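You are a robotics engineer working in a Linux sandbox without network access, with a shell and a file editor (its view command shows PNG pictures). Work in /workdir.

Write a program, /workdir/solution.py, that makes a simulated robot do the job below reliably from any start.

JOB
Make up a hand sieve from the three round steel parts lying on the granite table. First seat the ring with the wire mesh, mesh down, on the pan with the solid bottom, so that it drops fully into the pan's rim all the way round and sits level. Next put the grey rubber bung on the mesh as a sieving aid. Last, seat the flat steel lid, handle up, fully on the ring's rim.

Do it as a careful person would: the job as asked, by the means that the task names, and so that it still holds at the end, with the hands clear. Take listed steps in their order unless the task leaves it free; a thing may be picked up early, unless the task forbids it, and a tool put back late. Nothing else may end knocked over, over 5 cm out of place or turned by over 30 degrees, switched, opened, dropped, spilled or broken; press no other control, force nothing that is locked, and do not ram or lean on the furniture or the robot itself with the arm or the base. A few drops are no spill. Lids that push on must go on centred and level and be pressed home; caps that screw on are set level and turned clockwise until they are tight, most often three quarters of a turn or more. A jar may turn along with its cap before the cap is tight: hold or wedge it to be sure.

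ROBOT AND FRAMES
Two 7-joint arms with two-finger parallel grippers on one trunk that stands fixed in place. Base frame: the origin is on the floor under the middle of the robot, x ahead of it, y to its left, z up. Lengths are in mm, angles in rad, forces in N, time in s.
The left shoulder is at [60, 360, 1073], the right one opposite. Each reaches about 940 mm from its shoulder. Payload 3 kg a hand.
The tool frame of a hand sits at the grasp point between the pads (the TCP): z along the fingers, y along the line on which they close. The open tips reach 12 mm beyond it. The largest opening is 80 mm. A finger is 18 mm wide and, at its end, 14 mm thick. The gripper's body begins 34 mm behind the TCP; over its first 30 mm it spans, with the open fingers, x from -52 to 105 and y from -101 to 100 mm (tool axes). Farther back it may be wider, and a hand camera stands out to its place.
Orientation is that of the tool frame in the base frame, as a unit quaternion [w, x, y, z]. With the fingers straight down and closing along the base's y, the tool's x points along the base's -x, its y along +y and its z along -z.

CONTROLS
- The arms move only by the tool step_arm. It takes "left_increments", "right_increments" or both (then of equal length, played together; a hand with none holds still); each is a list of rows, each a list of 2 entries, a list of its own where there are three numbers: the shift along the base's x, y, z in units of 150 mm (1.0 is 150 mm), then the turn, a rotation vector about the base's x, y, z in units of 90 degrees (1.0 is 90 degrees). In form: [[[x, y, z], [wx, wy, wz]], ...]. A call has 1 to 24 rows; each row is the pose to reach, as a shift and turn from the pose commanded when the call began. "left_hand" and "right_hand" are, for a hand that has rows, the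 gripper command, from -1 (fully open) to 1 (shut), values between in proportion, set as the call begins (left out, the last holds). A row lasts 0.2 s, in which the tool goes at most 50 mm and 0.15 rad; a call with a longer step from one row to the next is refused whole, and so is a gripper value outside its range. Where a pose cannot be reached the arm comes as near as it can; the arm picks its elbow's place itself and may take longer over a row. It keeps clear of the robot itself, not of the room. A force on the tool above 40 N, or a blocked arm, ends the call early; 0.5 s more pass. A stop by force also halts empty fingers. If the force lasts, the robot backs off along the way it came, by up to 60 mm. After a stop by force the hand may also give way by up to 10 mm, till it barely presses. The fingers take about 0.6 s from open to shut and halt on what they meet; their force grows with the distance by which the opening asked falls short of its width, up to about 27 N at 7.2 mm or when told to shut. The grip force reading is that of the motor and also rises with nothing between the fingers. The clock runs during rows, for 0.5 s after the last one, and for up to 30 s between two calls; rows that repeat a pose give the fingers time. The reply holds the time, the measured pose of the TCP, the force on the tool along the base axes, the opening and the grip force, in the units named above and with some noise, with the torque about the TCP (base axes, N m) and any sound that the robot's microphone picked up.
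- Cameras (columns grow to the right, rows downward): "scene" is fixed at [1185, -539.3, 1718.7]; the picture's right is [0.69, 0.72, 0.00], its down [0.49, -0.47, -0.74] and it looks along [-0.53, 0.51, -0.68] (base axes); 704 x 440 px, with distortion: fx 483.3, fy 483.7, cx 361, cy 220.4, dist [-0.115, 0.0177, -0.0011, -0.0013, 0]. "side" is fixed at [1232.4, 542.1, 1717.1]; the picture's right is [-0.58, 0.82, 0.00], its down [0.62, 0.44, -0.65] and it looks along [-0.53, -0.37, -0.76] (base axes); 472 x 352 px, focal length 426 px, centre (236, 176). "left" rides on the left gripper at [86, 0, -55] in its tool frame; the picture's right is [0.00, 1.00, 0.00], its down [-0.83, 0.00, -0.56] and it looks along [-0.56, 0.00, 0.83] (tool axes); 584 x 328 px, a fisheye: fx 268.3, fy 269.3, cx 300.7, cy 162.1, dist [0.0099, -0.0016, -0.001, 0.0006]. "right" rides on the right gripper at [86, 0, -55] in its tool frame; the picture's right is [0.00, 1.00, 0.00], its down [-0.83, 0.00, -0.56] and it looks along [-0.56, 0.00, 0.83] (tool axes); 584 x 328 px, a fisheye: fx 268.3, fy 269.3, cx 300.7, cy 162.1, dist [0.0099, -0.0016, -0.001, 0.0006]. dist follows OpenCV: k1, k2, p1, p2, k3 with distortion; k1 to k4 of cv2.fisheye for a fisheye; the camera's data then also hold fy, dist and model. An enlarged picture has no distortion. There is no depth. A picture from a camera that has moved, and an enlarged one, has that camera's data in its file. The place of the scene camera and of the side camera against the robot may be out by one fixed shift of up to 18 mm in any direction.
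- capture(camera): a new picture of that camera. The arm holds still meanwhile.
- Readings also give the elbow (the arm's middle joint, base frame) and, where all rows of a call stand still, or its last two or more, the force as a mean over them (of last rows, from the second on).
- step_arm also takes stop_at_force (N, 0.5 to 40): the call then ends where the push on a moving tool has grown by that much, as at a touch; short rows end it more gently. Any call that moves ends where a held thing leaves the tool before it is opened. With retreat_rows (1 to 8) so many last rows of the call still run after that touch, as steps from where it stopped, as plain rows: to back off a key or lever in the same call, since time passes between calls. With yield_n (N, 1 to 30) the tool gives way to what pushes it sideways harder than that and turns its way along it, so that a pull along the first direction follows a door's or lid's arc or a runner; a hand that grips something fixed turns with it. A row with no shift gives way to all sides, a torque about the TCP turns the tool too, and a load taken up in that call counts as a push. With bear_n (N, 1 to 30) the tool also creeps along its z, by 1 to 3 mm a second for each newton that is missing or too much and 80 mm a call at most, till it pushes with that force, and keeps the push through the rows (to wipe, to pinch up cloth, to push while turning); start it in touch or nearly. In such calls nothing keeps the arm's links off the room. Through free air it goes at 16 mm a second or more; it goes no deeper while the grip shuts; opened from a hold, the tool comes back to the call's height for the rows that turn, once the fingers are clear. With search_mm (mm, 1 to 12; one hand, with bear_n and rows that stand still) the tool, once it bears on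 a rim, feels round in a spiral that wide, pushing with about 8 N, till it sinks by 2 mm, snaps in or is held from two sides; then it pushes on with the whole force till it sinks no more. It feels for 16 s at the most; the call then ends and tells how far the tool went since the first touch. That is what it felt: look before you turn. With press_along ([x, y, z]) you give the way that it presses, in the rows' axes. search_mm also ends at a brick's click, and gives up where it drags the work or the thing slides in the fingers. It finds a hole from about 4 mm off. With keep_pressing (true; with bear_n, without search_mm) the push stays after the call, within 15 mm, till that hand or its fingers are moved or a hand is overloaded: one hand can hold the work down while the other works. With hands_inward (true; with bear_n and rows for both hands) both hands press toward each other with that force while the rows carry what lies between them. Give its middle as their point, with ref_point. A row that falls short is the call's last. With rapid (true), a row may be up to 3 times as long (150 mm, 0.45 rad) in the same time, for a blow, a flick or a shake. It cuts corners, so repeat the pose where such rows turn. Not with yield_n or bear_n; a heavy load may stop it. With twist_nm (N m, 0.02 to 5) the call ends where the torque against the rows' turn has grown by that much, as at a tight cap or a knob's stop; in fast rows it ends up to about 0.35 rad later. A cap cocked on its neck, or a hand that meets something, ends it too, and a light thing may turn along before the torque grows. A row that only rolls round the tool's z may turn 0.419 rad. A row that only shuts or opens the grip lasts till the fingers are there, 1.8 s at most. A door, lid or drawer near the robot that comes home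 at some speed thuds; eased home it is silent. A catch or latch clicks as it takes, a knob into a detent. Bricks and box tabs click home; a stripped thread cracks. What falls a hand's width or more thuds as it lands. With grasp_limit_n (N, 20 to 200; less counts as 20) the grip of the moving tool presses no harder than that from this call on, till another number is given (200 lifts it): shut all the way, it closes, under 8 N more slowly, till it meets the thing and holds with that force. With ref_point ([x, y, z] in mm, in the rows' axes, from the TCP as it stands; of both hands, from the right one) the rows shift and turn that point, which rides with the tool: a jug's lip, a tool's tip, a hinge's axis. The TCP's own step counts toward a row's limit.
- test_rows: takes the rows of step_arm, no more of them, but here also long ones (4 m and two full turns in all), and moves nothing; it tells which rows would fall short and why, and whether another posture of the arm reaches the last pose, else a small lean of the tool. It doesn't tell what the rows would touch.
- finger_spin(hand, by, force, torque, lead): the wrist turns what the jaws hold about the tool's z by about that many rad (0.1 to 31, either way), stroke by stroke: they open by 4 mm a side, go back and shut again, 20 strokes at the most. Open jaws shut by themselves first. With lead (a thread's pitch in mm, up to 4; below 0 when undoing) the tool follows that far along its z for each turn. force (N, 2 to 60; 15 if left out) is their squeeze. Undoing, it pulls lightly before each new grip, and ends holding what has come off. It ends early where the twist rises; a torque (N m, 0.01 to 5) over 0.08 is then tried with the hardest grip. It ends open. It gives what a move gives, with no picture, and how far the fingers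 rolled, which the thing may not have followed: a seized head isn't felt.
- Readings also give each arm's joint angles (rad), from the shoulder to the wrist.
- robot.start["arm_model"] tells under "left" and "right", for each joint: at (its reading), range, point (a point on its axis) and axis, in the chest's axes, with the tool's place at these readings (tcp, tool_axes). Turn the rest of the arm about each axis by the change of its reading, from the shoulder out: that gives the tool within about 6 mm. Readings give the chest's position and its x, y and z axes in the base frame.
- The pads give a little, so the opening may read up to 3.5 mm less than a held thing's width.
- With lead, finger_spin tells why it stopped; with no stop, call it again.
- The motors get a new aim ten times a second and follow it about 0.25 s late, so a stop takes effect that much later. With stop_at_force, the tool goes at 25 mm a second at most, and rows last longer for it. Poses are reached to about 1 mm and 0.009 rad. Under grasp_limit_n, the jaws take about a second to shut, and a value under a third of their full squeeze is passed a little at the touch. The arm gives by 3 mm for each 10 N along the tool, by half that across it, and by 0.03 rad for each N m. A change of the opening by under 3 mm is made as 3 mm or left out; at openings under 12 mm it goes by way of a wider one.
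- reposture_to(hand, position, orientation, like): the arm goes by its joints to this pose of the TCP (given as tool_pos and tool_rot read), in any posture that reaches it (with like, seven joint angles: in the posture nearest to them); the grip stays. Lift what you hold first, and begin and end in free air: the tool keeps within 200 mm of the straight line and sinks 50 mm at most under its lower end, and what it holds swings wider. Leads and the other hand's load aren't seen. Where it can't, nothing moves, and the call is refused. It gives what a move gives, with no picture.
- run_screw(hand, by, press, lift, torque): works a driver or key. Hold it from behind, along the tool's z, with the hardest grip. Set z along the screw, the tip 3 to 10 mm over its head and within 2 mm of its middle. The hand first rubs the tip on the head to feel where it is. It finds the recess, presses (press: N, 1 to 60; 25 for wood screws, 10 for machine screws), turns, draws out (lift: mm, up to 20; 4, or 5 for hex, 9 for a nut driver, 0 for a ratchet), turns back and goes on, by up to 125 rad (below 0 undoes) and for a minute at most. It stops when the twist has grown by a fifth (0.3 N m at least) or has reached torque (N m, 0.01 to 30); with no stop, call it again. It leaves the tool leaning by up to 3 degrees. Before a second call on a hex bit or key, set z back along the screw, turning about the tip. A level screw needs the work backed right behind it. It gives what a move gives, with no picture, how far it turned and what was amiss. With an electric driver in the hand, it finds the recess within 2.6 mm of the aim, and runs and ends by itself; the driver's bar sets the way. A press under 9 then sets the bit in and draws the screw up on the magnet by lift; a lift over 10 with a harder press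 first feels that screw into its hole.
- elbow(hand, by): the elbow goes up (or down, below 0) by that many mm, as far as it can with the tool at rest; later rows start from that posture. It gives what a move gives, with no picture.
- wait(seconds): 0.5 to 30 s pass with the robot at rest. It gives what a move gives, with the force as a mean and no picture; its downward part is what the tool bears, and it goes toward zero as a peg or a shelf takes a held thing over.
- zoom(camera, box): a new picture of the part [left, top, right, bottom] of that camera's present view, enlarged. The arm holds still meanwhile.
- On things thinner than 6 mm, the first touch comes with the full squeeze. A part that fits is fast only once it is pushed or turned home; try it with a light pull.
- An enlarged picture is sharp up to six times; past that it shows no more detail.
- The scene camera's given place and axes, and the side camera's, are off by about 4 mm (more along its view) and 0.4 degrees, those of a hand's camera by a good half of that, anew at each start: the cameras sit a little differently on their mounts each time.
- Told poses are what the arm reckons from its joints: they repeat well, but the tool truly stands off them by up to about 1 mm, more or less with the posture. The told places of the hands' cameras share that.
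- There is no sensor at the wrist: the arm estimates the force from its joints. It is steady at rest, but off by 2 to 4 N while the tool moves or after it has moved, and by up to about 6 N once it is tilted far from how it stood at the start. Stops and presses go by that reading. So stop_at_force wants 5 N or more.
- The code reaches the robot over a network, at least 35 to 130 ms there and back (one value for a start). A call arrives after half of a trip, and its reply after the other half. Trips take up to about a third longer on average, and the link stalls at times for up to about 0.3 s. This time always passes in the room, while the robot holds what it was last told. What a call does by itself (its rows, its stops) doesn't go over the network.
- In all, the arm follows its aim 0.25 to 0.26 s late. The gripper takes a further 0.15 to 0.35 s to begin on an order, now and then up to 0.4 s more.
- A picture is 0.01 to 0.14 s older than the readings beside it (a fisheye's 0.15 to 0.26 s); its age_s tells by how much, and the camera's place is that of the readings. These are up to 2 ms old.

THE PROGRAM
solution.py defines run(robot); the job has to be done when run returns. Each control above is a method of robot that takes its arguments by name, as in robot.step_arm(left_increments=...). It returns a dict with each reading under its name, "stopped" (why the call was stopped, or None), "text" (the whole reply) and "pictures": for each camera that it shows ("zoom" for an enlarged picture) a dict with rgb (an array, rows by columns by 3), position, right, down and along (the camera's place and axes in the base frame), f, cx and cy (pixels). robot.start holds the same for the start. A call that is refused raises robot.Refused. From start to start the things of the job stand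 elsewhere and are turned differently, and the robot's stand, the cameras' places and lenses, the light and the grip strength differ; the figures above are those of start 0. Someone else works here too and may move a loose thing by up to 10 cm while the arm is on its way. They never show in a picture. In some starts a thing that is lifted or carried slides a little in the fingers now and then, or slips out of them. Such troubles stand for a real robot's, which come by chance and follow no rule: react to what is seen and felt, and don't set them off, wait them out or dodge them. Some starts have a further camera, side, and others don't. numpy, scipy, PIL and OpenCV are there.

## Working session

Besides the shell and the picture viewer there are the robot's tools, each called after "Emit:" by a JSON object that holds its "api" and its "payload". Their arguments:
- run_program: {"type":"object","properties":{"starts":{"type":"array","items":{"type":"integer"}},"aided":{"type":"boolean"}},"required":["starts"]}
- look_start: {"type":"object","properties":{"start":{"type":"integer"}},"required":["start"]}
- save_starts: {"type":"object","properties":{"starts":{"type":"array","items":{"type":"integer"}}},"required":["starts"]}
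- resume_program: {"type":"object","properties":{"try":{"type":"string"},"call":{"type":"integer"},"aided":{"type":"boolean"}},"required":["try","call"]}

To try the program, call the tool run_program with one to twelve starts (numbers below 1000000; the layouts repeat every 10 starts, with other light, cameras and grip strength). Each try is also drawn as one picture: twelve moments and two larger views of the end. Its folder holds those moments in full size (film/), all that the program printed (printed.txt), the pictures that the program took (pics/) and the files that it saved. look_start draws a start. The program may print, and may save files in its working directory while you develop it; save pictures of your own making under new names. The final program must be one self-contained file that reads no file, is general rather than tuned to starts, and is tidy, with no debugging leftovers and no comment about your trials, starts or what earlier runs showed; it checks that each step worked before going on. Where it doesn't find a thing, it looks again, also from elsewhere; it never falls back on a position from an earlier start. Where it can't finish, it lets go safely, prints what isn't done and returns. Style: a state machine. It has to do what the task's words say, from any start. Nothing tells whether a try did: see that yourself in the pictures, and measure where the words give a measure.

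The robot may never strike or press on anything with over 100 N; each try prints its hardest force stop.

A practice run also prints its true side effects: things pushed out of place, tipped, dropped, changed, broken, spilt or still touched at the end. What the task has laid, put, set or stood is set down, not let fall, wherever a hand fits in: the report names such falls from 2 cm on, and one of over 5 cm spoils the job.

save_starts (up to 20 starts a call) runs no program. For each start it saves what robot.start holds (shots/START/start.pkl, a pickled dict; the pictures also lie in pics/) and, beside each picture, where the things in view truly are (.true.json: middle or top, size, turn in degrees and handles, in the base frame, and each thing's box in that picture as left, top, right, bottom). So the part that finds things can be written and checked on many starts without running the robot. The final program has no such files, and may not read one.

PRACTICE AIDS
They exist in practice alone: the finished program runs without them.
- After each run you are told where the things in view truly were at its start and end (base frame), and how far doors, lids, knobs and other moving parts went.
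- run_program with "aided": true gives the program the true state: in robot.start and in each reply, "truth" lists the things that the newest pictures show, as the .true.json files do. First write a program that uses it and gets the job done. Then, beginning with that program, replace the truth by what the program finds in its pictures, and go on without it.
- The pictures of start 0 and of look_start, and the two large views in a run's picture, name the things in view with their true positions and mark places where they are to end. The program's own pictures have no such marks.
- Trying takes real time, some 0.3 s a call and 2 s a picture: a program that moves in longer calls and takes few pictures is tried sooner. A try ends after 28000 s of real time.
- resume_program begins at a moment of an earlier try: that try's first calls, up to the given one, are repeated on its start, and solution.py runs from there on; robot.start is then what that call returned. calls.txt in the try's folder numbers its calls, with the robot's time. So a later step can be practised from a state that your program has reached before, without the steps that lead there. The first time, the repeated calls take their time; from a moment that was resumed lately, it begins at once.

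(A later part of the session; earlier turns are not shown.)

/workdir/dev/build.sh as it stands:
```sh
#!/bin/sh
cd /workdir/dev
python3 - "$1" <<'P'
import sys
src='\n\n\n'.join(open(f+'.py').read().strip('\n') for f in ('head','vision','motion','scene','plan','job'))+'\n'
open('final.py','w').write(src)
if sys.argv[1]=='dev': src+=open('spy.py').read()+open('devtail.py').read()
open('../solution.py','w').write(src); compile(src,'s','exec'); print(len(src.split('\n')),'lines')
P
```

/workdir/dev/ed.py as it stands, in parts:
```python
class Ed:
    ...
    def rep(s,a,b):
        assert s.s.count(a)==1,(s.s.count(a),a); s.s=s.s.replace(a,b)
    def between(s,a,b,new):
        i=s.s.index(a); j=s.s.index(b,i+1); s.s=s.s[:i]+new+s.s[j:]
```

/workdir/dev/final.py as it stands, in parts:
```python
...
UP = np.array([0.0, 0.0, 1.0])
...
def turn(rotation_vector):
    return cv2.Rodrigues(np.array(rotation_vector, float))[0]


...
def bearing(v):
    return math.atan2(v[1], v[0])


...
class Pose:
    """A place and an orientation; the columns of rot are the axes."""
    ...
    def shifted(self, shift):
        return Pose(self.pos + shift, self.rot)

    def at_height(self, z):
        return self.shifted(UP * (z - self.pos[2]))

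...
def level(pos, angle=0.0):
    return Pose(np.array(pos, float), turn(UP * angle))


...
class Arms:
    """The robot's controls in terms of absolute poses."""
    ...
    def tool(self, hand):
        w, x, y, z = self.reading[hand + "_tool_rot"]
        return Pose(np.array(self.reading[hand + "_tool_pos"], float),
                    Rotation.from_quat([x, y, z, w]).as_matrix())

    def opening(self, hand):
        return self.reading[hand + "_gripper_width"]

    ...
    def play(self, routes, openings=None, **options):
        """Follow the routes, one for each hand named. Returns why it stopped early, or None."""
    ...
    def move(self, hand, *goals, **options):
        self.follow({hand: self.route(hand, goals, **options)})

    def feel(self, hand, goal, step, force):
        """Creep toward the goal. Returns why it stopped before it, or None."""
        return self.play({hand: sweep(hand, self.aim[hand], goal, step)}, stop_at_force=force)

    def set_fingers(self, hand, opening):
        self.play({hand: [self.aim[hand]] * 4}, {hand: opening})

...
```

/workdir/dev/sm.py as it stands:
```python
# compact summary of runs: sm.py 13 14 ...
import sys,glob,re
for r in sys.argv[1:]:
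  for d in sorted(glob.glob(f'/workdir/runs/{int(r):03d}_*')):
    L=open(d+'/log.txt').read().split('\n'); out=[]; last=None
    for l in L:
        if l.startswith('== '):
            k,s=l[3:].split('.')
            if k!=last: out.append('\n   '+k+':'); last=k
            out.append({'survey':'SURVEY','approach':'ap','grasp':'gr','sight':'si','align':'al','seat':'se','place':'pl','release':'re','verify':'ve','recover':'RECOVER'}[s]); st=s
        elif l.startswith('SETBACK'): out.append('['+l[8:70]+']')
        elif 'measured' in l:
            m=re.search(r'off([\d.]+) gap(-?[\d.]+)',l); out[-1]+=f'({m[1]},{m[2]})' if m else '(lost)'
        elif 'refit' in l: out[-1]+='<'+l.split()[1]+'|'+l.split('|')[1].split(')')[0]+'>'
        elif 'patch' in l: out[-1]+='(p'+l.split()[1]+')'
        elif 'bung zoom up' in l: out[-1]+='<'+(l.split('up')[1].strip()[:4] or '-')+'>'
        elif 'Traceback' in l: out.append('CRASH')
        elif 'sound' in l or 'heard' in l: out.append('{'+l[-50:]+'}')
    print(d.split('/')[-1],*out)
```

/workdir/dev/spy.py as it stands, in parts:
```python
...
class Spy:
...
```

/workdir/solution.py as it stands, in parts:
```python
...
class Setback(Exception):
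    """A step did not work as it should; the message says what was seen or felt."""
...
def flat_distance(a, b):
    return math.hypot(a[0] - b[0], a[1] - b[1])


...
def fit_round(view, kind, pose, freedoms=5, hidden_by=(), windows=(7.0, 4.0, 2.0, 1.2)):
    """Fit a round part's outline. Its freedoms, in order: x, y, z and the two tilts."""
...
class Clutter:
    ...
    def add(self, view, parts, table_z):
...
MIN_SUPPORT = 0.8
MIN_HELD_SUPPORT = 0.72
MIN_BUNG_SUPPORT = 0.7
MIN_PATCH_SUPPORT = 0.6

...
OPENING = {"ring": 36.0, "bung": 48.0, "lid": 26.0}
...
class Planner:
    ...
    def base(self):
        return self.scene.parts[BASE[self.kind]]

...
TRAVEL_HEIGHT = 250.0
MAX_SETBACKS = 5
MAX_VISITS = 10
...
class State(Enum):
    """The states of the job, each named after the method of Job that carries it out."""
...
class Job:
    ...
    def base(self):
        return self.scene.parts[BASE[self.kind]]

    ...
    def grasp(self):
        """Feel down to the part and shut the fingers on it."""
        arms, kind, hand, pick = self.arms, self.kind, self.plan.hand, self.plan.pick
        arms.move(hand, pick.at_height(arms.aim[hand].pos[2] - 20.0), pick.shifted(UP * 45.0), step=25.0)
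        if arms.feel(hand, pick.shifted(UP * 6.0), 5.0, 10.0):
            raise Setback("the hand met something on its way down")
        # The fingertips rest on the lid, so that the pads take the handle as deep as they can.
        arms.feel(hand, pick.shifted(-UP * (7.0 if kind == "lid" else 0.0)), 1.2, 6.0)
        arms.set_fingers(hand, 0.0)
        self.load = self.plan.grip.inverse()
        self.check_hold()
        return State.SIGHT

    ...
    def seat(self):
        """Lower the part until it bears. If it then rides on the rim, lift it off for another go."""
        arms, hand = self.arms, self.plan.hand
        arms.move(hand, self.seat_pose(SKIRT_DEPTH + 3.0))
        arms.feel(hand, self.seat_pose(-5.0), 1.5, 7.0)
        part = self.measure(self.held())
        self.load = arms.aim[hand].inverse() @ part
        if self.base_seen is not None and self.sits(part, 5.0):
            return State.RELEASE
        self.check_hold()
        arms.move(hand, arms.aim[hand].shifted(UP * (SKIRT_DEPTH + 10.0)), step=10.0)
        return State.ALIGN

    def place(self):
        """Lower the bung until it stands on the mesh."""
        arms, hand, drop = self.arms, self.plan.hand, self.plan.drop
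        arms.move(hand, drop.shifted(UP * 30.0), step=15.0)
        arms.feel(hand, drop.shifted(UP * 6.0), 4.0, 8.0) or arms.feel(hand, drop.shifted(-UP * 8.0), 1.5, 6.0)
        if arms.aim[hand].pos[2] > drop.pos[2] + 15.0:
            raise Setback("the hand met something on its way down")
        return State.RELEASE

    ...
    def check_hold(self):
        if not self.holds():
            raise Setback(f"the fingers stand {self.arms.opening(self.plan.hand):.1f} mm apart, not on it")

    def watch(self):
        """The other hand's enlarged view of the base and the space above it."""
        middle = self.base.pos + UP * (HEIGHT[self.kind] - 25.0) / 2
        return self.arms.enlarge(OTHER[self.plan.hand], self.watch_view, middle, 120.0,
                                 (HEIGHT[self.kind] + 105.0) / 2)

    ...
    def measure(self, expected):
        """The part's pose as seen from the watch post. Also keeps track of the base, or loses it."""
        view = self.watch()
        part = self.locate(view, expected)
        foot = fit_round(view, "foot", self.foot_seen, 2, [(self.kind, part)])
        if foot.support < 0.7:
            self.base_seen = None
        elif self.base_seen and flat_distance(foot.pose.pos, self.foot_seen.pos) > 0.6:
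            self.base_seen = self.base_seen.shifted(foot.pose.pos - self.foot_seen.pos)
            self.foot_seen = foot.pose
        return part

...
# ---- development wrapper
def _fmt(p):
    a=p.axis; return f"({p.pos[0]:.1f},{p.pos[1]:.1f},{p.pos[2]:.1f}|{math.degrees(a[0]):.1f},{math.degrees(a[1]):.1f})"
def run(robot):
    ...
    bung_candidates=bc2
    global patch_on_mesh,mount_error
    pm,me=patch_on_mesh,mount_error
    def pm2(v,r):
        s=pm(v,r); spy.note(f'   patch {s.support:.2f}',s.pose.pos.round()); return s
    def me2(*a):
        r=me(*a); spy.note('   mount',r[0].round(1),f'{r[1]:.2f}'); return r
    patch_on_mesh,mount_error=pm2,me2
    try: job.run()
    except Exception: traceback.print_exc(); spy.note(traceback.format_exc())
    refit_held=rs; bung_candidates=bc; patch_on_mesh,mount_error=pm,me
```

```bash
cd /workdir && python3 dev/sm.py 16; grep -n -A22 "== lid.approach" runs/016_start14/log.txt | cut -c1-260 | head -50; echo; grep -n -A22 "== lid.approach" runs/016_start15/log.txt | cut -c1-260 | head -30
```

```text
016_start10 
   ring: SURVEY<0.63><0.92> ap gr si<0.91|0.1,0.1> al(8.9,43.5) al(0.6,12.9) se(0.3,1.1) re ve(0.0,1.0) 
   bung: ap<0.86> gr si pl re ve(p0.88) 
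   lid: ap gr si<0.81|0.5,-0.7> al<0.82|0.5,-0.6>(1.4,43.9) al(0.7,13.7) se(0.9,0.8) re ve(0.7,0.7)
016_start11 
   ring: SURVEY<0.93> ap gr si(lost) [stopped in row 6 (left hand): the held thing left the tool; th] RECOVER SURVEY<0.92> ap gr si<0.84|0.0,-0.2> al(4.1,43.7) al(0.4,13.0) se(0.3,1.1) re ve(0.4,0.4) 
   bung: ap<0.93> gr si pl re ve(p0.89) 
   lid: ap gr si(lost) [stopped in row 7 (right hand): the held thing left the tool; t] RECOVER SURVEY ap gr si<0.82|0.5,-0.5> al(0.7,45.8) al(0.2,42.7) al(0.4,13.7) se(0.8,1.2) re ve(0.6,0.6)
016_start12 
   ring: SURVEY<0.94> ap gr si<0.88|-0.2,0.1> al(12.7,41.6) al(0.8,44.3) al(0.7,13.7) se(0.3,1.4) re ve(0.5,0.1) 
   bung: ap<0.94> gr si pl re ve(p0.91) 
   lid: ap gr si<0.84|0.1,-0.0> al(1.9,44.1) al(0.6,13.0) se(0.5,0.9) re ve(0.7,0.5)
016_start13 
   ring: SURVEY<0.93> ap gr [the fingers stand 0.0 mm apart, not on it] RECOVER SURVEY<0.92> ap gr si<0.86|-0.6,-0.1> al(7.4,42.4) al(0.6,14.2) se<0.88|0.1,0.2>(1.0,1.2) re ve<0.89|-0.0,0.0>(1.0,0.7) 
   bung: ap<0.94> gr si pl re ve(p0.87) 
   lid: ap gr si<0.94|0.5,0.4> al(2.0,42.5) al(0.8,13.5) se(0.7,0.8) re ve(0.6,0.5)
016_start14 
   ring: SURVEY<0.74> ap gr si<0.88|-0.4,0.3> al(7.8,42.6) al(0.6,13.2) se<0.89|0.2,-0.0>(1.1,0.9) re ve(0.9,0.7) 
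   bung: ap<0.94> gr si pl re ve(p0.90) 
   lid: ap gr [the fingers stand 16.5 mm apart, not on it] RECOVER SURVEY ap gr si<0.86|0.6,0.5> al(2.2,43.2) al(0.7,13.0) se(0.7,0.9) re ve(0.8,0.7)
016_start15 
   ring: SURVEY<0.95> ap gr [the fingers stand 0.0 mm apart, not on it] RECOVER SURVEY<0.94> ap gr si<0.93|0.3,-0.9> al(13.9,42.0) al(0.5,43.7) al(0.4,13.7) se<0.90|0.4,0.3>(0.9,0.8) re ve(0.5,0.6) 
   bung: ap<0.78> gr si pl re ve(p0.89) 
   lid: ap gr [the fingers stand 16.5 mm apart, not on it] RECOVER SURVEY ap gr si<0.84|0.0,0.0> al<0.90|-0.0,0.3>(3.5,42.8) al(0.9,13.0) se(0.4,0.9) re ve(0.5,0.8)
016_start16 
   ring: SURVEY<0.91> ap gr si<0.89|-0.0,0.2> al(6.0,41.5) al(0.4,14.2) se<0.90|0.1,0.6>(0.9,0.7) re ve(1.0,0.6) 
   bung: ap<0.89> ap<0.72> ap<0.90> gr si pl re ve(p0.90) 
   lid: ap gr si<0.88|0.4,-0.1> al<0.86|0.5,-0.2>(0.3,43.3) al(0.8,13.0) se(0.3,1.2) re ve(0.7,1.0)
016_start17 
   ring: SURVEY<0.71> ap gr si<0.95|-0.0,-0.3> al(15.4,42.9) al(0.2,42.6) al(1.0,13.3) se(0.4,0.8) re ve(0.5,0.7) 
   bung: ap<0.96> gr si pl re ve(p0.90) 
   lid: ap gr si<0.98|0.4,0.0> al(2.7,45.7) al(0.7,43.7) al(0.7,12.6) se(0.8,1.1) re ve(0.8,0.7)
89:== lid.approach
90-#47 t80.2 left n22 [605.2, 121.2, 1220.3] [0.12, 0.511, 0.848, -0.071] F[-0.1, -1.1, -1.1] w80.0 g0.0 q1.784,-0.785 
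91-#47 t80.2 right n22 [684.3, -311.3, 1003.7] [0.0, 0.0, 1.0, 0.0] F[-0.4, 1.8, 1.6] w26.4 g0.1 q1.852,0.068 
92-#48 capture right pic17 lid.approach sieve[696, -46, 952]t0 bung[695, -46, 947]t0 lid[720, -370, 886]t0 pan[695, -45, 900]t0
93-   scene z870.7 ring(695.9,-48.2,982.6|0.0,0.0) pan(695.9,-48.2,930.6|0.0,0.0) lid(720.8,-371.6,882.7|0.0,0.0) bung(698.9,-54.2,946.6|0.0,0.0)
94-   plan right (685.3,-311.6,894.7|0.0,0.0) (661.7,-109.0,998.6|0.0,0.0) roll-49,52
95-== lid.grasp
96-#49 t82.2 right n4 [684.5, -311.2, 938.3] [0.0, 0.0, 1.0, 0.0] F[-1.1, 0.4, 0.7] w26.4 g0.0 q1.904,0.065 
97-#50 t84.5 right n8 [685.1, -311.3, 900.4] [0.0, 0.0, 1.0, 0.0] F[-1.1, -0.9, 0.0] w26.4 g0.0 q1.918,0.063 
98-#51 t86.9 right n11 [685.2, -311.2, 894.5] [0.0, 0.0, 1.0, 0.0] F[-0.9, 0.4, -0.4] w26.4 g0.1 q1.918,0.063 stopped in row 9 (right hand): the force on the tool changed by as much as was asked; the commanded pose now l
99-#52 t88.0 right n4 [684.9, -311.2, 894.5] [0.0, 0.0, 1.0, 0.0] F[-0.9, 0.4, 0.2] w16.5 g0.1 q1.922,0.063 stopped in row 1 (right hand): the force on the tool passed its limit at 40 N (the readings are from after the
100-SETBACK the fingers stand 16.5 mm apart, not on it
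101-#53 capture scene pic18 setback sieve[696, -46, 952]t0 bung[695, -46, 947]t0 lid[720, -370, 886]t0 pan[695, -45, 900]t0
102-== lid.recover
103-#54 t89.9 right n4 [684.9, -311.3, 894.5] [0.001, 0.0, 1.0, 0.0] F[-0.9, 0.3, -0.2] w25.5 g0.1 q1.922,0.063 
104-#55 t91.5 right n5 [684.6, -311.1, 954.8] [0.001, 0.0, 1.0, 0.0] F[-1.7, -0.4, 1.4] w25.5 g0.1 q1.894,0.066 
105-== lid.survey
106-#56 t95.6 left n16 [599.7, 229.4, 1186.0] [-0.053, 0.0, 0.999, -0.001] F[0.2, -1.5, -1.2] w80.0 g0.0 q1.698,0.23 
107-#56 t95.6 right n16 [599.9, -230.6, 1187.0] [-0.052, 0.002, 0.999, 0.0] F[0.3, -0.9, 1.9] w80.0 g0.0 q1.698,0.229 
108-#57 capture left pic19 lid.survey sieve[696, -46, 952]t0 bung[695, -46, 947]t0 lid[720, -370, 886]t0 pan[695, -45, 900]t0
109-   mount [ 1.5 -1.9 -5.3] 0.94
110-#58 capture right pic20 lid.survey sieve[696, -46, 952]t0 bung[695, -46, 947]t0 lid[720, -370, 886]t0 pan[695, -45, 900]t0
111-   mount [ 1.4  0.2 -0.6] 0.98
--
113:== lid.approach
114-#59 t102.1 left n17 [606.4, 123.1, 1220.4] [0.119, 0.513, 0.847, -0.07] F[-0.6, -0.3, -1.8] w80.0 g0.0 q1.784,-0.791 
115-#59 t102.1 right n17 [755.3, -311.5, 1005.0] [0.0, -0.009, 1.0, 0.0] F[0.4, 1.3, 0.8] w26.0 g0.0 q1.51,0.044 
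116-#60 capture right pic21 lid.approach sieve[696, -46, 952]t0 bung[695, -46, 947]t0 lid[720, -370, 886]t0 pan[695, -45, 900]t0
117-   scene z870.9 ring(697.1,-46.3,983.0|0.0,0.0) pan(697.1,-46.3,931.0|0.0,0.0) bung(698.9,-54.2,946.6|0.0,0.0) lid(721.1,-371.7,882.9|0.0,0.0)
118-   plan right (756.6,-311.7,894.9|0.0,0.0) (661.6,-106.3,999.0|0.0,0.0) roll-49,112
119-== lid.grasp
120-#61 t104.1 right n4 [757.1, -312.0, 939.7] [0.0, 0.0, 1.0, 0.0] F[-0.5, 1.1, 1.9] w26.0 g0.0 q1.564,0.058 
121-#62 t106.4 right n8 [757.2, -312.0, 901.4] [0.0, 0.0, 1.0, 0.0] F[0.6, 1.9, 0.1] w26.0 g0.0 q1.58,0.058 
122-#63 t108.9 right n11 [757.2, -311.5, 894.6] [0.0, 0.0, 1.0, 0.0] F[0.2, 2.9, 0.2] w26.0 g0.1 q1.581,0.058 stopped in row 9 (right hand): the force on the tool changed by as much as was asked; the commanded pose now l
123-#64 t110.7 right n4 [757.2, -311.5, 895.1] [0.001, -0.001, 1.0, 0.0] F[0.5, 3.7, 0.5] w3.9 g21.3 q1.583,0.058 
124-== lid.sight
125-#65 t113.9 right n13 [756.9, -311.4, 1041.8] [0.002, 0.0, 1.0, 0.002] F[-1.8, 0.2, 0.8] w3.9 g21.0 q1.45,0.059 
126-#66 t119.4 right n24 [659.8, -333.4, 1041.6] [0.002, 0.983, -0.185, 0.0] F[0.5, 1.0, -1.9] w3.9 g21.5 q1.911,-2.69 
127-#67 t121.0 right n5 [678.3, -339.6, 1041.6] [0.001, 1.0, -0.001, 0.003] F[1.3, 2.3, -1.9] w3.9 g21.2 q1.84,-3.061 
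128-#68 capture left pic22 lid.sight sieve[696, -46, 952]t0 bung[695, -46, 947]t0 lid[716, -279, 1032]t1 pan[695, -45, 900]t0
129-#69 zoom left pic23 lid.sight sieve[696, -46, 952]t0 bung[695, -46, 947]t0 lid[715, -279, 1032]t1 pan[695, -45, 900]t0
130-#70 zoom left pic24 lid.sight sieve[696, -46, 952]t0 bung[695, -46, 947]t0 lid[715, -279, 1032]t1 pan[695, -45, 900]t0
131-   refit 0.86 (714.9,-282.5,1030.6|0.6,0.5) from (714.3,-278.7,1030.0|0.0,0.0)
132-#71 t125.1 right n14 [659.1, -108.1, 1041.7] [0.0, 1.0, 0.002, 0.0] F[0.9, 0.9, -2.4] w3.9 g20.8 q1.696,-2.66 
133-   scene z871.0 ring(695.3,-47.6,983.0|0.0,0.0) pan(695.3,-47.6,931.0|0.0,0.0) bung(698.9,-54.2,946.6|0.0,0.0) lid(714.3,-278.7,1030.0|0.0,0.0)
134-== lid.align
135-#72 zoom left pic25 lid.align sieve[696, -46, 952]t0 bung[695, -46, 947]t0 lid[696, -48, 1032]t1 pan[695, -45, 900]t0

120:== lid.approach
121-#62 t101.2 left n22 [572.5, 251.1, 1221.3] [0.119, 0.511, 0.849, -0.07] F[1.1, 0.3, -1.6] w79.5 g0.1 q1.988,-1.025 
122-#62 t101.2 right n22 [609.3, -403.6, 1002.8] [0.0, 0.002, 1.0, 0.001] F[-0.3, -0.5, -0.2] w26.1 g0.1 q2.145,-0.089 
123-#63 capture right pic23 lid.approach sieve[664, 85, 952]t0 bung[663, 83, 947]t0 lid[647, -343, 886]t0 pan[664, 86, 900]t0
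124-   scene z869.9 pan(662.9,82.3,929.8|0.0,0.0) lid(646.5,-342.9,881.9|0.0,0.0) bung(665.9,73.3,945.8|0.0,0.0) ring(662.9,82.3,981.8|0.0,0.0)
125-   plan right (609.9,-402.3,893.9|0.0,0.0) (662.1,12.6,997.8|0.0,0.0) roll-42,-47
126-== lid.grasp
127-#64 t103.2 right n4 [609.9, -402.4, 938.5] [0.0, 0.011, 1.0, 0.001] F[0.8, 0.9, 0.4] w26.1 g0.0 q2.197,-0.086 
128-#65 t105.3 right n8 [609.6, -402.5, 899.8] [0.0, 0.01, 1.0, 0.001] F[0.1, -1.0, 0.8] w26.1 g0.1 q2.215,-0.098 
129-#66 t107.6 right n11 [609.6, -402.4, 894.0] [0.0, 0.011, 1.0, 0.0] F[0.7, -0.3, 0.8] w26.1 g0.0 q2.215,-0.098 stopped in row 9 (right hand): the force on the tool changed by as much as was asked; the commanded pose now l
130-#67 t108.5 right n4 [609.1, -402.0, 894.2] [-0.002, 0.01, 1.0, 0.001] F[-0.2, -0.3, -0.1] w16.5 g0.1 q2.217,-0.099 stopped in row 1 (right hand): the force on the tool passed its limit at 40 N (the readings are from after the
131-SETBACK the fingers stand 16.5 mm apart, not on it
132-#68 capture scene pic24 setback sieve[664, 85, 952]t0 bung[663, 83, 947]t0 lid[647, -343, 886]t0 pan[664, 86, 900]t0
133-== lid.recover
134-#69 t110.0 right n4 [609.4, -402.1, 894.2] [-0.002, 0.01, 1.0, 0.001] F[-0.1, -0.4, 0.0] w26.4 g0.0 q2.215,-0.099 
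135-#70 t111.5 right n5 [609.7, -401.8, 954.4] [-0.002, 0.01, 1.0, 0.001] F[0.2, -0.1, 0.5] w26.4 g0.1 q2.185,-0.08 
136-== lid.survey
137-#71 t115.7 left n18 [664.1, 392.2, 1176.5] [-0.117, 0.201, 0.972, 0.027] F[0.1, -0.3, -1.4] w79.5 g0.0 q1.36,-0.422 
138-#71 t115.7 right n18 [665.0, -392.9, 1175.6] [-0.116, -0.196, 0.974, -0.024] F[0.0, 0.0, 0.3] w79.8 g0.0 q1.36,-0.436 
139-#72 capture left pic25 lid.survey sieve[664, 85, 952]t0 bung[663, 83, 947]t0 lid[647, -344, 886]t0
140-   mount [-0.5 -0.4  9.5] 0.96
141-#73 capture right pic26 lid.survey sieve[664, 85, 952]t0 bung[663, 83, 947]t0 lid[647, -344, 886]t0
142-   mount [ 1.   0.  -0.3] 1.01
--
144:== lid.approach
145-#74 t121.5 left n14 [574.1, 249.3, 1221.4] [0.122, 0.509, 0.85, -0.068] F[1.6, 0.8, -1.5] w79.5 g0.1 q1.988,-1.016 
146-#74 t121.5 right n14 [681.6, -405.1, 1000.3] [0.0, 0.01, 1.0, 0.019] F[0.0, 0.0, 0.1] w25.8 g0.0 q1.864,-0.119 
147-#75 capture right pic27 lid.approach sieve[664, 85, 952]t0 bung[663, 83, 947]t0 lid[647, -344, 886]t0 pan[664, 86, 900]t0
148-   scene z870.0 pan(664.5,80.1,929.9|0.0,0.0) bung(665.9,73.3,945.8|0.0,0.0) ring(664.5,80.1,981.9|0.0,0.0) lid(647.0,-342.7,882.0|0.0,0.0)
149-   plan right (682.5,-402.7,894.0|0.0,0.0) (700.0,20.1,997.9|0.0,0.0) roll-41,-76
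```

```bash
cd /workdir && cat dev/e6.py; sed -n 48,56p runs/016_start14/calls.txt | cut -c1-300; grep -h -B1 -A0 "w3\.[0-9] g2" runs/01[2-6]*/log.txt | grep -A1 "stopped in row" | grep -v "^--" | awk '{print $1,$3,$4,$7,$12,$13,$14,$15,$16}' | head -60
```

```text
def run(robot):
    spy=Spy(robot); A=Arms(spy); T=spy.truth; Z=870.; h='right'
    def lidpose():
        spy.capture(camera='scene'); t=T['sieve lid']; c=np.array(t['centre'])
        return t,level([c[0],c[1],882.],bearing(np.array(t['handles'][0])-c))
    A.play({h:A.route(h,[Pose(np.array([650,-330,1100.]),attitude(0))])},{h:26})
    for along,lean in ((33.5,0),(0,0),(33.5,.15),(33.5,-.15),(33.5,.3),(0,.15),(0,.3),(36,0),(31,0)):
        t,lid=lidpose(); best=None
        for flip,corner in product((-1,1),(-1,1)):
            for sg in (-1,1):
                rot=attitude(flip*math.pi/2,sg*abs(lean))
                if lean and np.sign(-rot[1,2]*corner)!=np.sign(lean): continue
                place=np.array([60,corner*along,16.]); place+=rot[:,2]*(fingertip_depth(rot,26)-place[2])/rot[2,2]
                p=lid@Pose(place,rot); c=abs(wrist_roll(h,p))+max(0,stretch(h,p.shifted(UP*130))-690)
                if best is None or c<best[0]: best=(c,p)
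        p=best[1]
        try:
            A.move(h,p.shifted(UP*80),p.shifted(UP*10)); A.feel(h,p.shifted(-UP*7),1.2,6); A.set_fingers(h,0); z=A.aim[h].pos[2]
            A.move(h,p.shifted(UP*134),step=15); t1=lidpose()[0]
            q=Pose(p.pos+[-60,150,134],turn(UP*0.8*-np.sign(wrist_roll(h,p)))@p.rot)
            for k in range(2): A.move(h,q,p.shifted(UP*134),step=25)
            t2=lidpose()[0]
            print(along,lean,'z%.1f'%z,'lift',t1['tilt'],t1['centre'][2],'carry',t2['tilt'],t2['centre'][2],'w',A.opening(h),A.reading[h+'_gripper_force'])
            A.move(h,p.shifted(UP*40)); A.feel(h,p.shifted(-UP*5),4,7)
        except Setback as e: print(along,lean,e)
        A.set_fingers(h,26); A.move(h,A.aim[h].shifted(UP*100))
48 80.3 s capture
49 82.2 s step_arm
50 84.5 s step_arm
51 86.9 s step_arm
52 88.0 s step_arm
53 88.1 s capture
54 89.9 s step_arm
55 91.5 s step_arm
56 95.6 s step_arm
#25 left n11 961.1] F[1.0, -0.1, -1.1] w3.8 g24.9
#33 left n11 963.1] F[1.1, 1.5, -3.3] w3.8 g26.9
#63 right n11 895.2] F[-1.2, -0.2, 1.0] w26.4 g0.0
#64 right n4 895.3] F[-1.2, 0.0, 1.7] w3.8 g27.0
#72 right n14 895.6] F[-0.7, 2.4, -1.4] w3.8 g27.0
#105 right n11 895.1] F[-1.9, 1.4, -0.8] w25.8 g0.1
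#106 right n4 895.2] F[-1.1, 1.5, -1.0] w3.8 g27.0
#118 right n11 895.3] F[-1.5, 1.8, 1.6] w26.4 g0.0
#119 right n4 895.6] F[-1.2, 1.5, 1.5] w3.8 g27.0
#131 right n11 895.3] F[-1.8, 0.7, 0.2] w25.8 g0.2
#132 right n4 895.4] F[-1.7, 1.3, 0.1] w3.8 g27.2
#146 right n14 896.2] F[-1.0, 1.1, 1.2] w3.8 g27.3
#20 left n11 962.0] F[1.9, 0.5, -1.1] w3.9 g22.0
#72 right n11 894.6] F[0.8, -2.0, -0.1] w25.5 g0.0
#73 right n4 894.8] F[0.7, -1.9, -0.4] w3.9 g22.1
#83 right n11 998.9] F[2.1, -1.6, -0.5] w3.9 g22.0
#22 left n11 962.2] F[-2.1, 1.0, -1.7] w3.7 g28.8
#52 right n11 894.1] F[-1.1, -0.7, 0.6] w25.8 g0.1
#53 right n4 894.4] F[-0.5, 0.0, 1.2] w3.7 g28.8
#64 right n11 998.4] F[0.7, 0.3, -0.5] w3.7 g29.0
#22 left n11 963.1] F[-0.6, -0.8, -3.3] w3.8 g27.6
#52 right n11 894.3] F[0.2, 1.6, 2.3] w25.9 g0.0
#53 right n4 894.5] F[0.9, 2.6, 2.9] w3.8 g27.9
#63 right n11 998.5] F[1.7, 1.2, 0.0] w3.8 g28.4
#22 left n11 962.6] F[0.4, 0.1, -1.8] w3.8 g27.5
#4 right n15 894.3] F[0.3, -0.2, 1.1] w25.5 g0.1
#5 right n4 894.5] F[0.7, -0.4, 0.7] w3.8 g27.0
#12 right n12 897.6] F[-0.4, -0.9, 1.3] w3.8 g27.2
#17 right n15 894.1] F[-0.4, 0.4, 2.3] w25.8 g0.3
#18 right n4 894.5] F[0.3, 0.6, 3.0] w3.5 g27.5
#25 right n12 896.8] F[0.4, 1.4, 1.0] w3.2 g26.9
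#30 right n15 895.2] F[1.6, 2.2, -0.7] w26.4 g0.1
#31 right n4 895.4] F[2.1, 1.9, -0.7] w3.8 g26.8
#17 right n15 894.3] F[1.3, -1.5, -0.5] w25.7 g0.0
#18 right n4 894.2] F[1.1, -1.6, -0.6] w3.4 g25.0
#25 right n12 894.1] F[0.3, -1.8, -0.1] w3.4 g25.3
#43 right n15 895.5] F[-0.3, -0.9, 0.6] w25.7 g0.1
#44 right n4 895.7] F[-0.7, -1.2, 2.8] w3.8 g25.0
#51 right n12 895.7] F[0.7, -1.4, 0.3] w3.8 g24.9
#56 right n15 896.4] F[0.2, -1.5, 0.1] w25.7 g0.0
#57 right n4 896.5] F[0.1, -1.2, -0.4] w3.8 g25.6
#64 right n12 896.7] F[0.4, -0.4, 0.1] w3.8 g24.6
#69 right n15 895.4] F[0.7, -1.9, 1.2] w25.7 g0.0
#70 right n4 895.6] F[0.6, -1.4, 1.8] w3.8 g24.9
#77 right n12 896.3] F[-1.1, -1.2, 1.5] w3.4 g25.7
#82 right n15 896.4] F[-0.3, -1.3, 0.4] w26.5 g0.1
#83 right n4 896.5] F[-0.2, -1.8, 0.0] w3.8 g24.7
#90 right n12 896.6] F[-0.1, -1.0, -1.5] w3.6 g24.7
#108 right n15 894.4] F[0.2, -1.6, 1.0] w25.7 g0.1
#109 right n4 894.5] F[-0.6, -1.0, 0.7] w3.8 g25.3
#116 right n12 895.0] F[0.0, -0.8, 0.0] w3.6 g25.3
#37 left n11 962.9] F[1.1, 0.0, -1.4] w3.8 g26.7
#67 right n11 895.3] F[-1.1, 1.2, 0.2] w26.4 g0.0
#68 right n4 895.5] F[-0.6, 1.6, -0.1] w3.8 g26.7
#79 right n11 1000.0] F[0.9, 0.5, -1.4] w3.8 g27.0
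#20 left n24 935.8] F[-0.3, 0.1, -1.6] w3.8 g28.2
#45 left n11 962.7] F[0.0, -0.8, -2.7] w3.8 g28.4
#75 right n11 894.6] F[-0.8, 0.3, 0.8] w25.9 g0.1
#76 right n4 894.7] F[-1.0, 0.7, 1.0] w3.8 g27.8
#87 right n11 999.0] F[0.2, 0.4, -1.3] w3.8 g27.7
```

```bash
cd /workdir && cat > dev/e7.py <<'E'
def run(robot):
    spy=Spy(robot); A=Arms(spy); T=spy.truth; h='right'
    def lidpose():
        spy.capture(camera='scene'); t=T['sieve lid']; c=np.array(t['centre'])
        return t,level([c[0],c[1],882.],bearing(np.array(t['handles'][0])-c))
    p=A.aim[h].at_height(894.7)
    for d in (0,0.6,0,0.6,1.2,0.6,0,1.2,0.6):
        try:
            A.move(h,p.shifted(UP*10)); A.feel(h,p.shifted(-UP*7),1.2,6); z0=A.tool(h).pos[2]
            if d: A.play({h:[A.aim[h].shifted(UP*d)]})
            z1=A.tool(h).pos[2]
            s=A.play({h:[A.aim[h]]*4},{h:0}); z=A.tool(h).pos[2]
            if s:
                print(d,'z',z0,z1,z,'STOP',s[:60],A.opening(h)); A.set_fingers(h,26); A.move(h,p.shifted(UP*30)); continue
            A.move(h,p.shifted(UP*100),step=18); t1=lidpose()[0]
            q=Pose(p.pos+[-20,40,100],turn(UP*0.8)@p.rot)
            A.move(h,q,p.shifted(UP*100),step=25)
            t2=lidpose()[0]
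            print(d,'z',z0,z1,z,'lift',t1['tilt'],t1['centre'][2],'carry',t2['tilt'],t2['centre'][2],'w',A.opening(h),A.reading[h+'_gripper_force'])
            A.move(h,p.shifted(UP*30)); A.feel(h,p.shifted(-UP*5),4,7)
        except Setback as e: print(d,e)
        A.set_fingers(h,26); A.move(h,p.shifted(UP*30))
E
cat dev/final.py dev/spy.py dev/e7.py > solution.py
```

```text
(no output)
```

Emit:
{"api": "resume_program", "payload": {"try": "016_start14", "call": 49, "aided": true}}

```text
start 14: the program ran to its end; ended at 266 s after 105 calls; force stops 0; side effects: none; picture: runs/017_start14/film.png
truly, at the start (base frame, mm): test sieve middle [698.0, 330.0, 900.0], turned -32.0 degrees; pan sieve rim top [695.0, -45.0, 922.0], turned -5.0 degrees; rubber bung middle [633.0, -217.0, 883.0], turned 49.0 degrees; sieve lid middle [720.0, -370.0, 886.0], turned -180.0 degrees; 850 micron sieve rim top [698.0, 330.0, 922.0], turned -116.0 degrees; receiver pan middle [695.0, -45.0, 900.0], turned 15.0 degrees; screw cap middle [888.0, -170.0, 965.0], turned -97.0 degrees
truly, at the end (base frame, mm): test sieve middle [696.0, -46.0, 952.0], turned -66.0 degrees; pan sieve rim top [695.0, -45.0, 922.0], turned -5.0 degrees; rubber bung middle [695.0, -46.0, 947.0], turned 95.0 degrees; sieve lid middle [716.0, -369.0, 886.0], turned -179.0 degrees; 850 micron sieve rim top [696.0, -46.0, 974.0], turned -150.0 degrees; measuring cylinder middle [885.0, -290.0, 970.0], turned -86.0 degrees; sample jar middle [888.0, -170.0, 920.0], turned -97.0 degrees; screw cap middle [888.0, -170.0, 965.0], turned -97.0 degrees; lint free wipe middle [891.0, -464.0, 871.0], its own corners [[946.0, -399.0, 871.0], [847.0, -398.0, 871.0], [839.0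, -527.0, 872.0], [937.0, -528.0, 871.0]], 100% lying open; receiver pan middle [695.0, -45.0, 900.0], turned 15.0 degrees; measuring cylinder middle [970.0, -245.0, 970.0], turned -95.0 degrees; tent sign middle [984.0, -454.0, 896.0], turned -94.0 degrees; lab spoon middle [870.0, -5.0, 872.0], turned -92.0 degrees; weighing boat middle [885.0, -600.0, 880.0], turned 46.0 degrees; tapped density tester on button middle [1076.0, -385.0, 956.0], slid to -0.0 (shut 0.0, open 2.0); centrifuge tube middle [895.0, 147.0, 934.0], turned -87.0 degrees
truly, parts that move: blue pedestal top drawer slides from 0 (shut) to 400 (open) mm: 0 at the start, 0 to 0 on the way, 0 at the end; centrifuge timer knob turns from 0 (shut) to 120 (open) degrees: 0 at the start, 0 to 0 on the way, 0 at the end; centrifuge speed knob turns from 0 (shut) to 210 (open) degrees: 0 at the start, 0 to 0 on the way, 0 at the end; centrifuge start button slides from 0 (shut) to 2 (open) mm: -0 at the start, -0 to -0 on the way, -0 at the end; blue pedestal second drawer slides from 0 (shut) to 400 (open) mm: 0 at the start, 0 to 0 on the way, 0 at the end; sieve shaker power switch turns from -7 (shut) to 7 (open) degrees: -7 at the start, -7 to -7 on the way, -7 at the end; sieve shaker timer knob turns from 0 (shut) to 240 (open) degrees: 0 at the start, 0 to 0 on the way, 0 at the end; sieve shaker amplitude knob turns from 0 (shut) to 180 (open) degrees: 0 at the start, 0 to 0 on the way, 0 at the end
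0 z 894.5 894.5 895.1 lift 1 985.0 carry 1 985.0 w 3.9 21.5
0.6 z 894.5 894.5 894.7 lift 1 985.0 carry 1 984.0 w 3.9 20.9
0 z 894.8 894.8 895.1 lift 1 985.0 carry 1 984.0 w 3.9 21.6
0.6 z 894.6 894.6 895.5 lift 1 984.0 carry 1 984.0 w 3.9 20.9
1.2 z 894.3 895.7 895.8 lift 1 985.0 carry 1 984.0 w 3.9 20.4
0.6 z 894.4 894.4 894.7 lift 1 985.0 carry 1 985.0 w 3.9 20.9
0 z 894.6 894.6 894.9 lift 1 985.0 carry 1 984.0 w 3.9 21.0
1.2 z 894.5 895.7 895.7 lift 1 984.0 carry 1 984.0 w 3.9 21.3
0.6 z 894.6 894.6 894.7 lift 1 985.0 carry 1 984.0 w 3.9 21.5
```

```bash
cd /workdir && for f in runs/0*/log.txt; do awk -v f=$f '/^== /{st=$2} /w3\.[0-9] g2|w(1[5-9]|2[0-2])\.[0-9] g2/{ if(!holding){holding=1; t0=substr($2,2)} } /held thing left/{print f, st, "dt", substr($2,2)-t0, $4, $5,$6,$7, $(NF-17),$(NF-16),$(NF-15),$(NF-14); holding=0} /w(2[5-9]|[3-8][0-9])\.[0-9] g0/{ if ($3==hand) holding=0} /g2[0-9]\./{hand=$3}' $f; done | cut -c1-150
```

```text
runs/011_start7/log.txt ring.grasp dt 2 n10 [636.6, 480.8, 971.1] row 7 (left hand):
runs/011_start7/log.txt ring.grasp dt -97.6 row 7 (left hand): row 7 (left hand):
runs/013_start0/log.txt lid.grasp dt 1.9 n14 [684.1, -324.8, 970.5] row 8 (right hand):
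runs/013_start0/log.txt lid.grasp dt -196.2 row 8 (right hand): row 8 (right hand):
runs/013_start0/log.txt lid.grasp dt 1.8 n14 [670.9, -322.7, 964.1] row 7 (right hand):
runs/013_start0/log.txt lid.grasp dt -219.3 row 7 (right hand): row 7 (right hand):
runs/013_start2/log.txt bung.sight dt 58.5 n10 [692.6, -202.0, 1027.2] (right hand): the held
runs/013_start2/log.txt bung.sight dt 0 row 4 (right hand): row 4 (right hand):
runs/014_start0/log.txt  dt 5.3 n21 [644.3, -222.4, 1029.0] row 7 (right hand):
runs/015_start0/log.txt ring.sight dt 2.1 n10 [724.9, 482.6, 1001.8] row 9 (left hand):
runs/015_start0/log.txt ring.sight dt -22.9 row 9 (left hand): row 9 (left hand):
runs/015_start8/log.txt lid.sight dt 1.8 n13 [684.4, -262.4, 961.1] row 6 (right hand):
runs/015_start8/log.txt lid.sight dt -85.5 row 6 (right hand): row 6 (right hand):
runs/016_start11/log.txt ring.sight dt 19.7 n10 [701.3, 473.5, 975.6] row 6 (left hand):
runs/016_start11/log.txt ring.sight dt 0 row 6 (left hand): row 6 (left hand):
runs/016_start11/log.txt lid.sight dt 117.8 n13 [734.6, -262.0, 976.5] row 7 (right hand):
runs/016_start11/log.txt lid.sight dt 0 row 7 (right hand): row 7 (right hand):
```

```bash
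cd /workdir && for f in runs/01[2-6]*/log.txt; do echo $f $(grep -A4 "== bung.place" $f | grep "^#" | tail -n +2 | grep -v "n4 " | awk '{print $4,$7,$12,$13,$14,$15,$18,$19,$20,$21}' | tr '\n' '|') $(grep -A12 "== bung.approach" $f | grep " plan " | tail -1| awk '{print $4}') $(grep "capture.*bung.verify" $f | head -1 | grep -o "bung\[[^]]*\]t[0-9]*"); done
```

```text
runs/012_start4/log.txt n6 964.2] F[-0.2, 0.8, -0.6] w16.6 |n10 958.5] F[-0.8, 0.0, 0.2] w16.6 stopped in row 8| (693.5,-46.9,957.6|0.0,8.6) bung[694, -44, 947]t0
runs/012_start6/log.txt n6 967.0] F[-0.4, -2.0, -0.7] w16.9 |n10 962.0] F[0.1, -2.7, 1.0] w16.9 stopped in row 8| bung[736, 32, 947]t0
runs/013_start0/log.txt n6 966.4] F[-1.2, 1.2, -0.3] w16.5 |n10 963.4] F[-1.5, 1.2, 1.6] w16.5 stopped in row 6| (754.5,76.0,960.1|8.5,14.7) bung[757, 83, 947]t0
runs/013_start1/log.txt n6 965.3] F[0.1, -2.1, 2.7] w17.6 |n10 960.0] F[3.6, 0.1, 0.5] w17.6 stopped in row 10| (733.6,7.5,959.3|0.0,8.6) bung[734, 13, 947]t0
runs/013_start2/log.txt n6 963.3] F[0.7, -1.1, 3.2] w18.7 |n10 950.3] F[0.9, -3.0, 4.8] w18.7 | (694.0,5.7,957.3|-0.0,8.6) bung[693, 6, 944]t95
runs/013_start3/log.txt n6 964.2] F[-1.3, 0.2, 0.3] w16.7 |n10 959.1] F[0.6, -1.2, 1.8] w16.7 stopped in row 7| (727.1,28.7,958.2|7.4,4.3) bung[727, 30, 947]t0
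runs/013_start5/log.txt n6 965.1] F[-3.6, 1.1, 3.9] w16.8 |n10 959.7] F[-0.9, 1.1, 3.4] w16.8 stopped in row 8| (665.4,84.0,958.3|-4.3,7.4) bung[664, 87, 947]t0
runs/013_start7/log.txt (700.1,54.6,959.1|-0.0,8.6)
runs/014_start0/log.txt
runs/014_start6/log.txt
runs/015_start0/log.txt n6 965.8] F[-1.4, 1.5, -0.2] w16.2 |n10 964.7] F[-0.6, 1.2, 1.3] w16.2 stopped in row 5| (754.9,76.7,960.3|8.5,14.7) bung[758, 80, 947]t0
runs/015_start7/log.txt n6 964.2] F[-1.3, 0.7, 1.6] w17.1 |n10 959.0] F[-0.5, 1.8, 0.5] w17.1 stopped in row 9| (700.6,55.7,958.5|-0.0,8.6) bung[698, 52, 947]t0
runs/015_start8/log.txt n6 964.6] F[-0.9, -0.8, 0.0] w17.3 |n10 959.2] F[-0.9, -0.2, -0.3] w17.3 stopped in row 8| (721.6,18.4,958.3|0.0,8.6) bung[720, 20, 947]t0
runs/015_start9/log.txt n6 964.8] F[-0.2, 0.2, 0.2] w16.3 |n10 961.6] F[-0.4, 0.3, 0.8] w16.3 stopped in row 5| (743.3,-12.2,958.8|0.0,8.6) bung[743, -9, 947]t0
runs/016_start10/log.txt n6 965.6] F[-0.8, 0.6, 1.3] w16.5 |n10 961.3] F[-0.6, 1.2, 2.6] w16.5 stopped in row 8| (755.0,76.4,960.1|8.5,14.7) bung[759, 79, 947]t0
runs/016_start11/log.txt n6 964.4] F[-1.1, 0.3, 1.8] w16.4 |n10 959.9] F[-0.1, 0.9, 1.7] w16.4 stopped in row 8| (733.5,4.4,958.7|0.0,8.6) bung[733, 6, 947]t0
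runs/016_start12/log.txt n6 965.6] F[0.8, -0.4, -0.2] w16.8 |n10 960.1] F[1.3, -0.6, -0.6] w16.8 stopped in row 9| (693.8,8.2,959.1|0.0,8.6) bung[695, 5, 947]t0
runs/016_start13/log.txt n6 964.3] F[-1.3, -0.4, 2.6] w17.0 |n10 959.2] F[-0.1, -0.5, 3.0] w17.0 stopped in row 8| (727.1,29.5,958.6|7.4,4.3) bung[728, 31, 947]t0
runs/016_start14/log.txt n6 965.1] F[-0.3, 0.6, 1.9] w17.4 |n10 959.2] F[0.3, 0.4, 1.7] w17.4 stopped in row 9| (696.2,-46.8,958.7|0.0,8.6) bung[695, -46, 947]t0
runs/016_start15/log.txt n6 964.5] F[-0.3, 0.4, 0.5] w17.1 |n10 959.3] F[0.2, -0.1, 0.5] w17.1 stopped in row 8| (663.4,83.6,958.0|-4.3,7.4) bung[663, 83, 947]t0
runs/016_start16/log.txt n6 966.0] F[0.0, -0.8, 1.7] w17.4 |n10 962.1] F[1.1, -1.4, 2.0] w17.4 stopped in row 8| (738.8,23.2,960.2|4.3,7.4) bung[739, 29, 947]t0
runs/016_start17/log.txt n6 964.5] F[-0.3, 0.1, 1.0] w16.6 |n10 959.0] F[-0.2, -0.1, 1.9] w16.6 stopped in row 8| (702.0,56.5,958.3|-0.0,8.6) bung[698, 51, 947]t0
```

```bash
cd /workdir && awk 'length>100' dev/final.py | wc -l; cat dev/ed.py; which black ruff flake8 pyflakes pylint 2>/dev/null; python3 -c "import pyflakes" 2>&1; python3 --version
```

```text
57
class Ed:
    def __init__(s,p): s.p='/workdir/dev/'+p+'.py'; s.s=open(s.p).read()
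    def __enter__(s): return s
    def __exit__(s,t,*a):
        if t is None: open(s.p,'w').write(s.s)
    def rep(s,a,b):
        assert s.s.count(a)==1,(s.s.count(a),a); s.s=s.s.replace(a,b)
    def between(s,a,b,new):
        i=s.s.index(a); j=s.s.index(b,i+1); s.s=s.s[:i]+new+s.s[j:]
Traceback (most recent call last):
  File "<string>", line 1, in <module>
    import pyflakes
ModuleNotFoundError: No module named 'pyflakes'
Python 3.13.15
```

```bash
cd /workdir/dev && python3 - <<'E'
from ed import Ed
with Ed('job') as e:
    e.rep("MAX_SETBACKS = 5","MAX_SETBACKS = 10")
    e.between("        # The fingertips rest on the lid, so","        arms.set_fingers(hand, 0.0)",
'''        arms.feel(hand, pick.shifted(-UP * (7.0 if kind == "lid" else 0.0)), 1.2, 6.0)
        if kind == "lid":
            # Just off the lid's face, the pads take the handle as deep as they can without rubbing.
            arms.play({hand: [arms.aim[hand].shifted(UP * 1.2)]})
''')
    e.between("        arms.feel(hand, drop.shifted(UP * 6.0), 4.0, 8.0) or","        return State.RELEASE\n\n    def release",
'''        touched = (arms.feel(hand, drop.shifted(UP * 6.0), 4.0, 8.0)
                   or arms.feel(hand, drop.shifted(-UP * 8.0), 1.5, 6.0))
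        if arms.aim[hand].pos[2] > drop.pos[2] + 15.0:
            raise Setback("the hand met something on its way down")
        self.check_hold()
        if not touched:
            foot = fit_round(self.watch(), "foot", self.scene.parts["pan"], 2)
            if foot.support < MIN_FOOT_SUPPORT:
                raise Setback("the mesh is no longer under it")
''')
    e.rep("if foot.support < 0.7:","if foot.support < MIN_FOOT_SUPPORT:")
with Ed('scene') as e:
    e.rep("MIN_HELD_SUPPORT = 0.72\n","MIN_HELD_SUPPORT = 0.72\nMIN_FOOT_SUPPORT = 0.7\n")
with Ed('devtail') as e:
    e.rep("    try: job.run()\n",'''    if INJECT:
        cy=job.carry; done=set(); rng=np.random.default_rng(int(abs(robot.start['right_tool_pos'][0]*1000+robot.start['pictures']['scene']['rgb'][::7,::7].sum())))
        def carry(goal):
            k=job.kind
            if k in INJECT and k not in done and spy.tag.endswith('sight') and flat_distance((goal@job.load).pos,job.base.pos)<70:
                done.add(k); h=job.plan.hand; f=rng.uniform(*INJECT[k]); a=job.arms.aim[h]
                job.arms.move(h,Pose(a.pos+(goal.pos-a.pos)*f,a.rot),step=25.0); job.arms.set_fingers(h,OPENING[k])
                raise Setback(f'injected drop at {f:.2f}')
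            cy(goal)
        job.carry=carry
    try: job.run()
''')
    e.rep("def _fmt(p):","INJECT={}\ndef _fmt(p):")
E
cd .. && sh dev/build.sh dev && sed -i 's/^INJECT={}/INJECT={"ring":(0.15,1.0)}/' solution.py
```

```text
1473 lines
```

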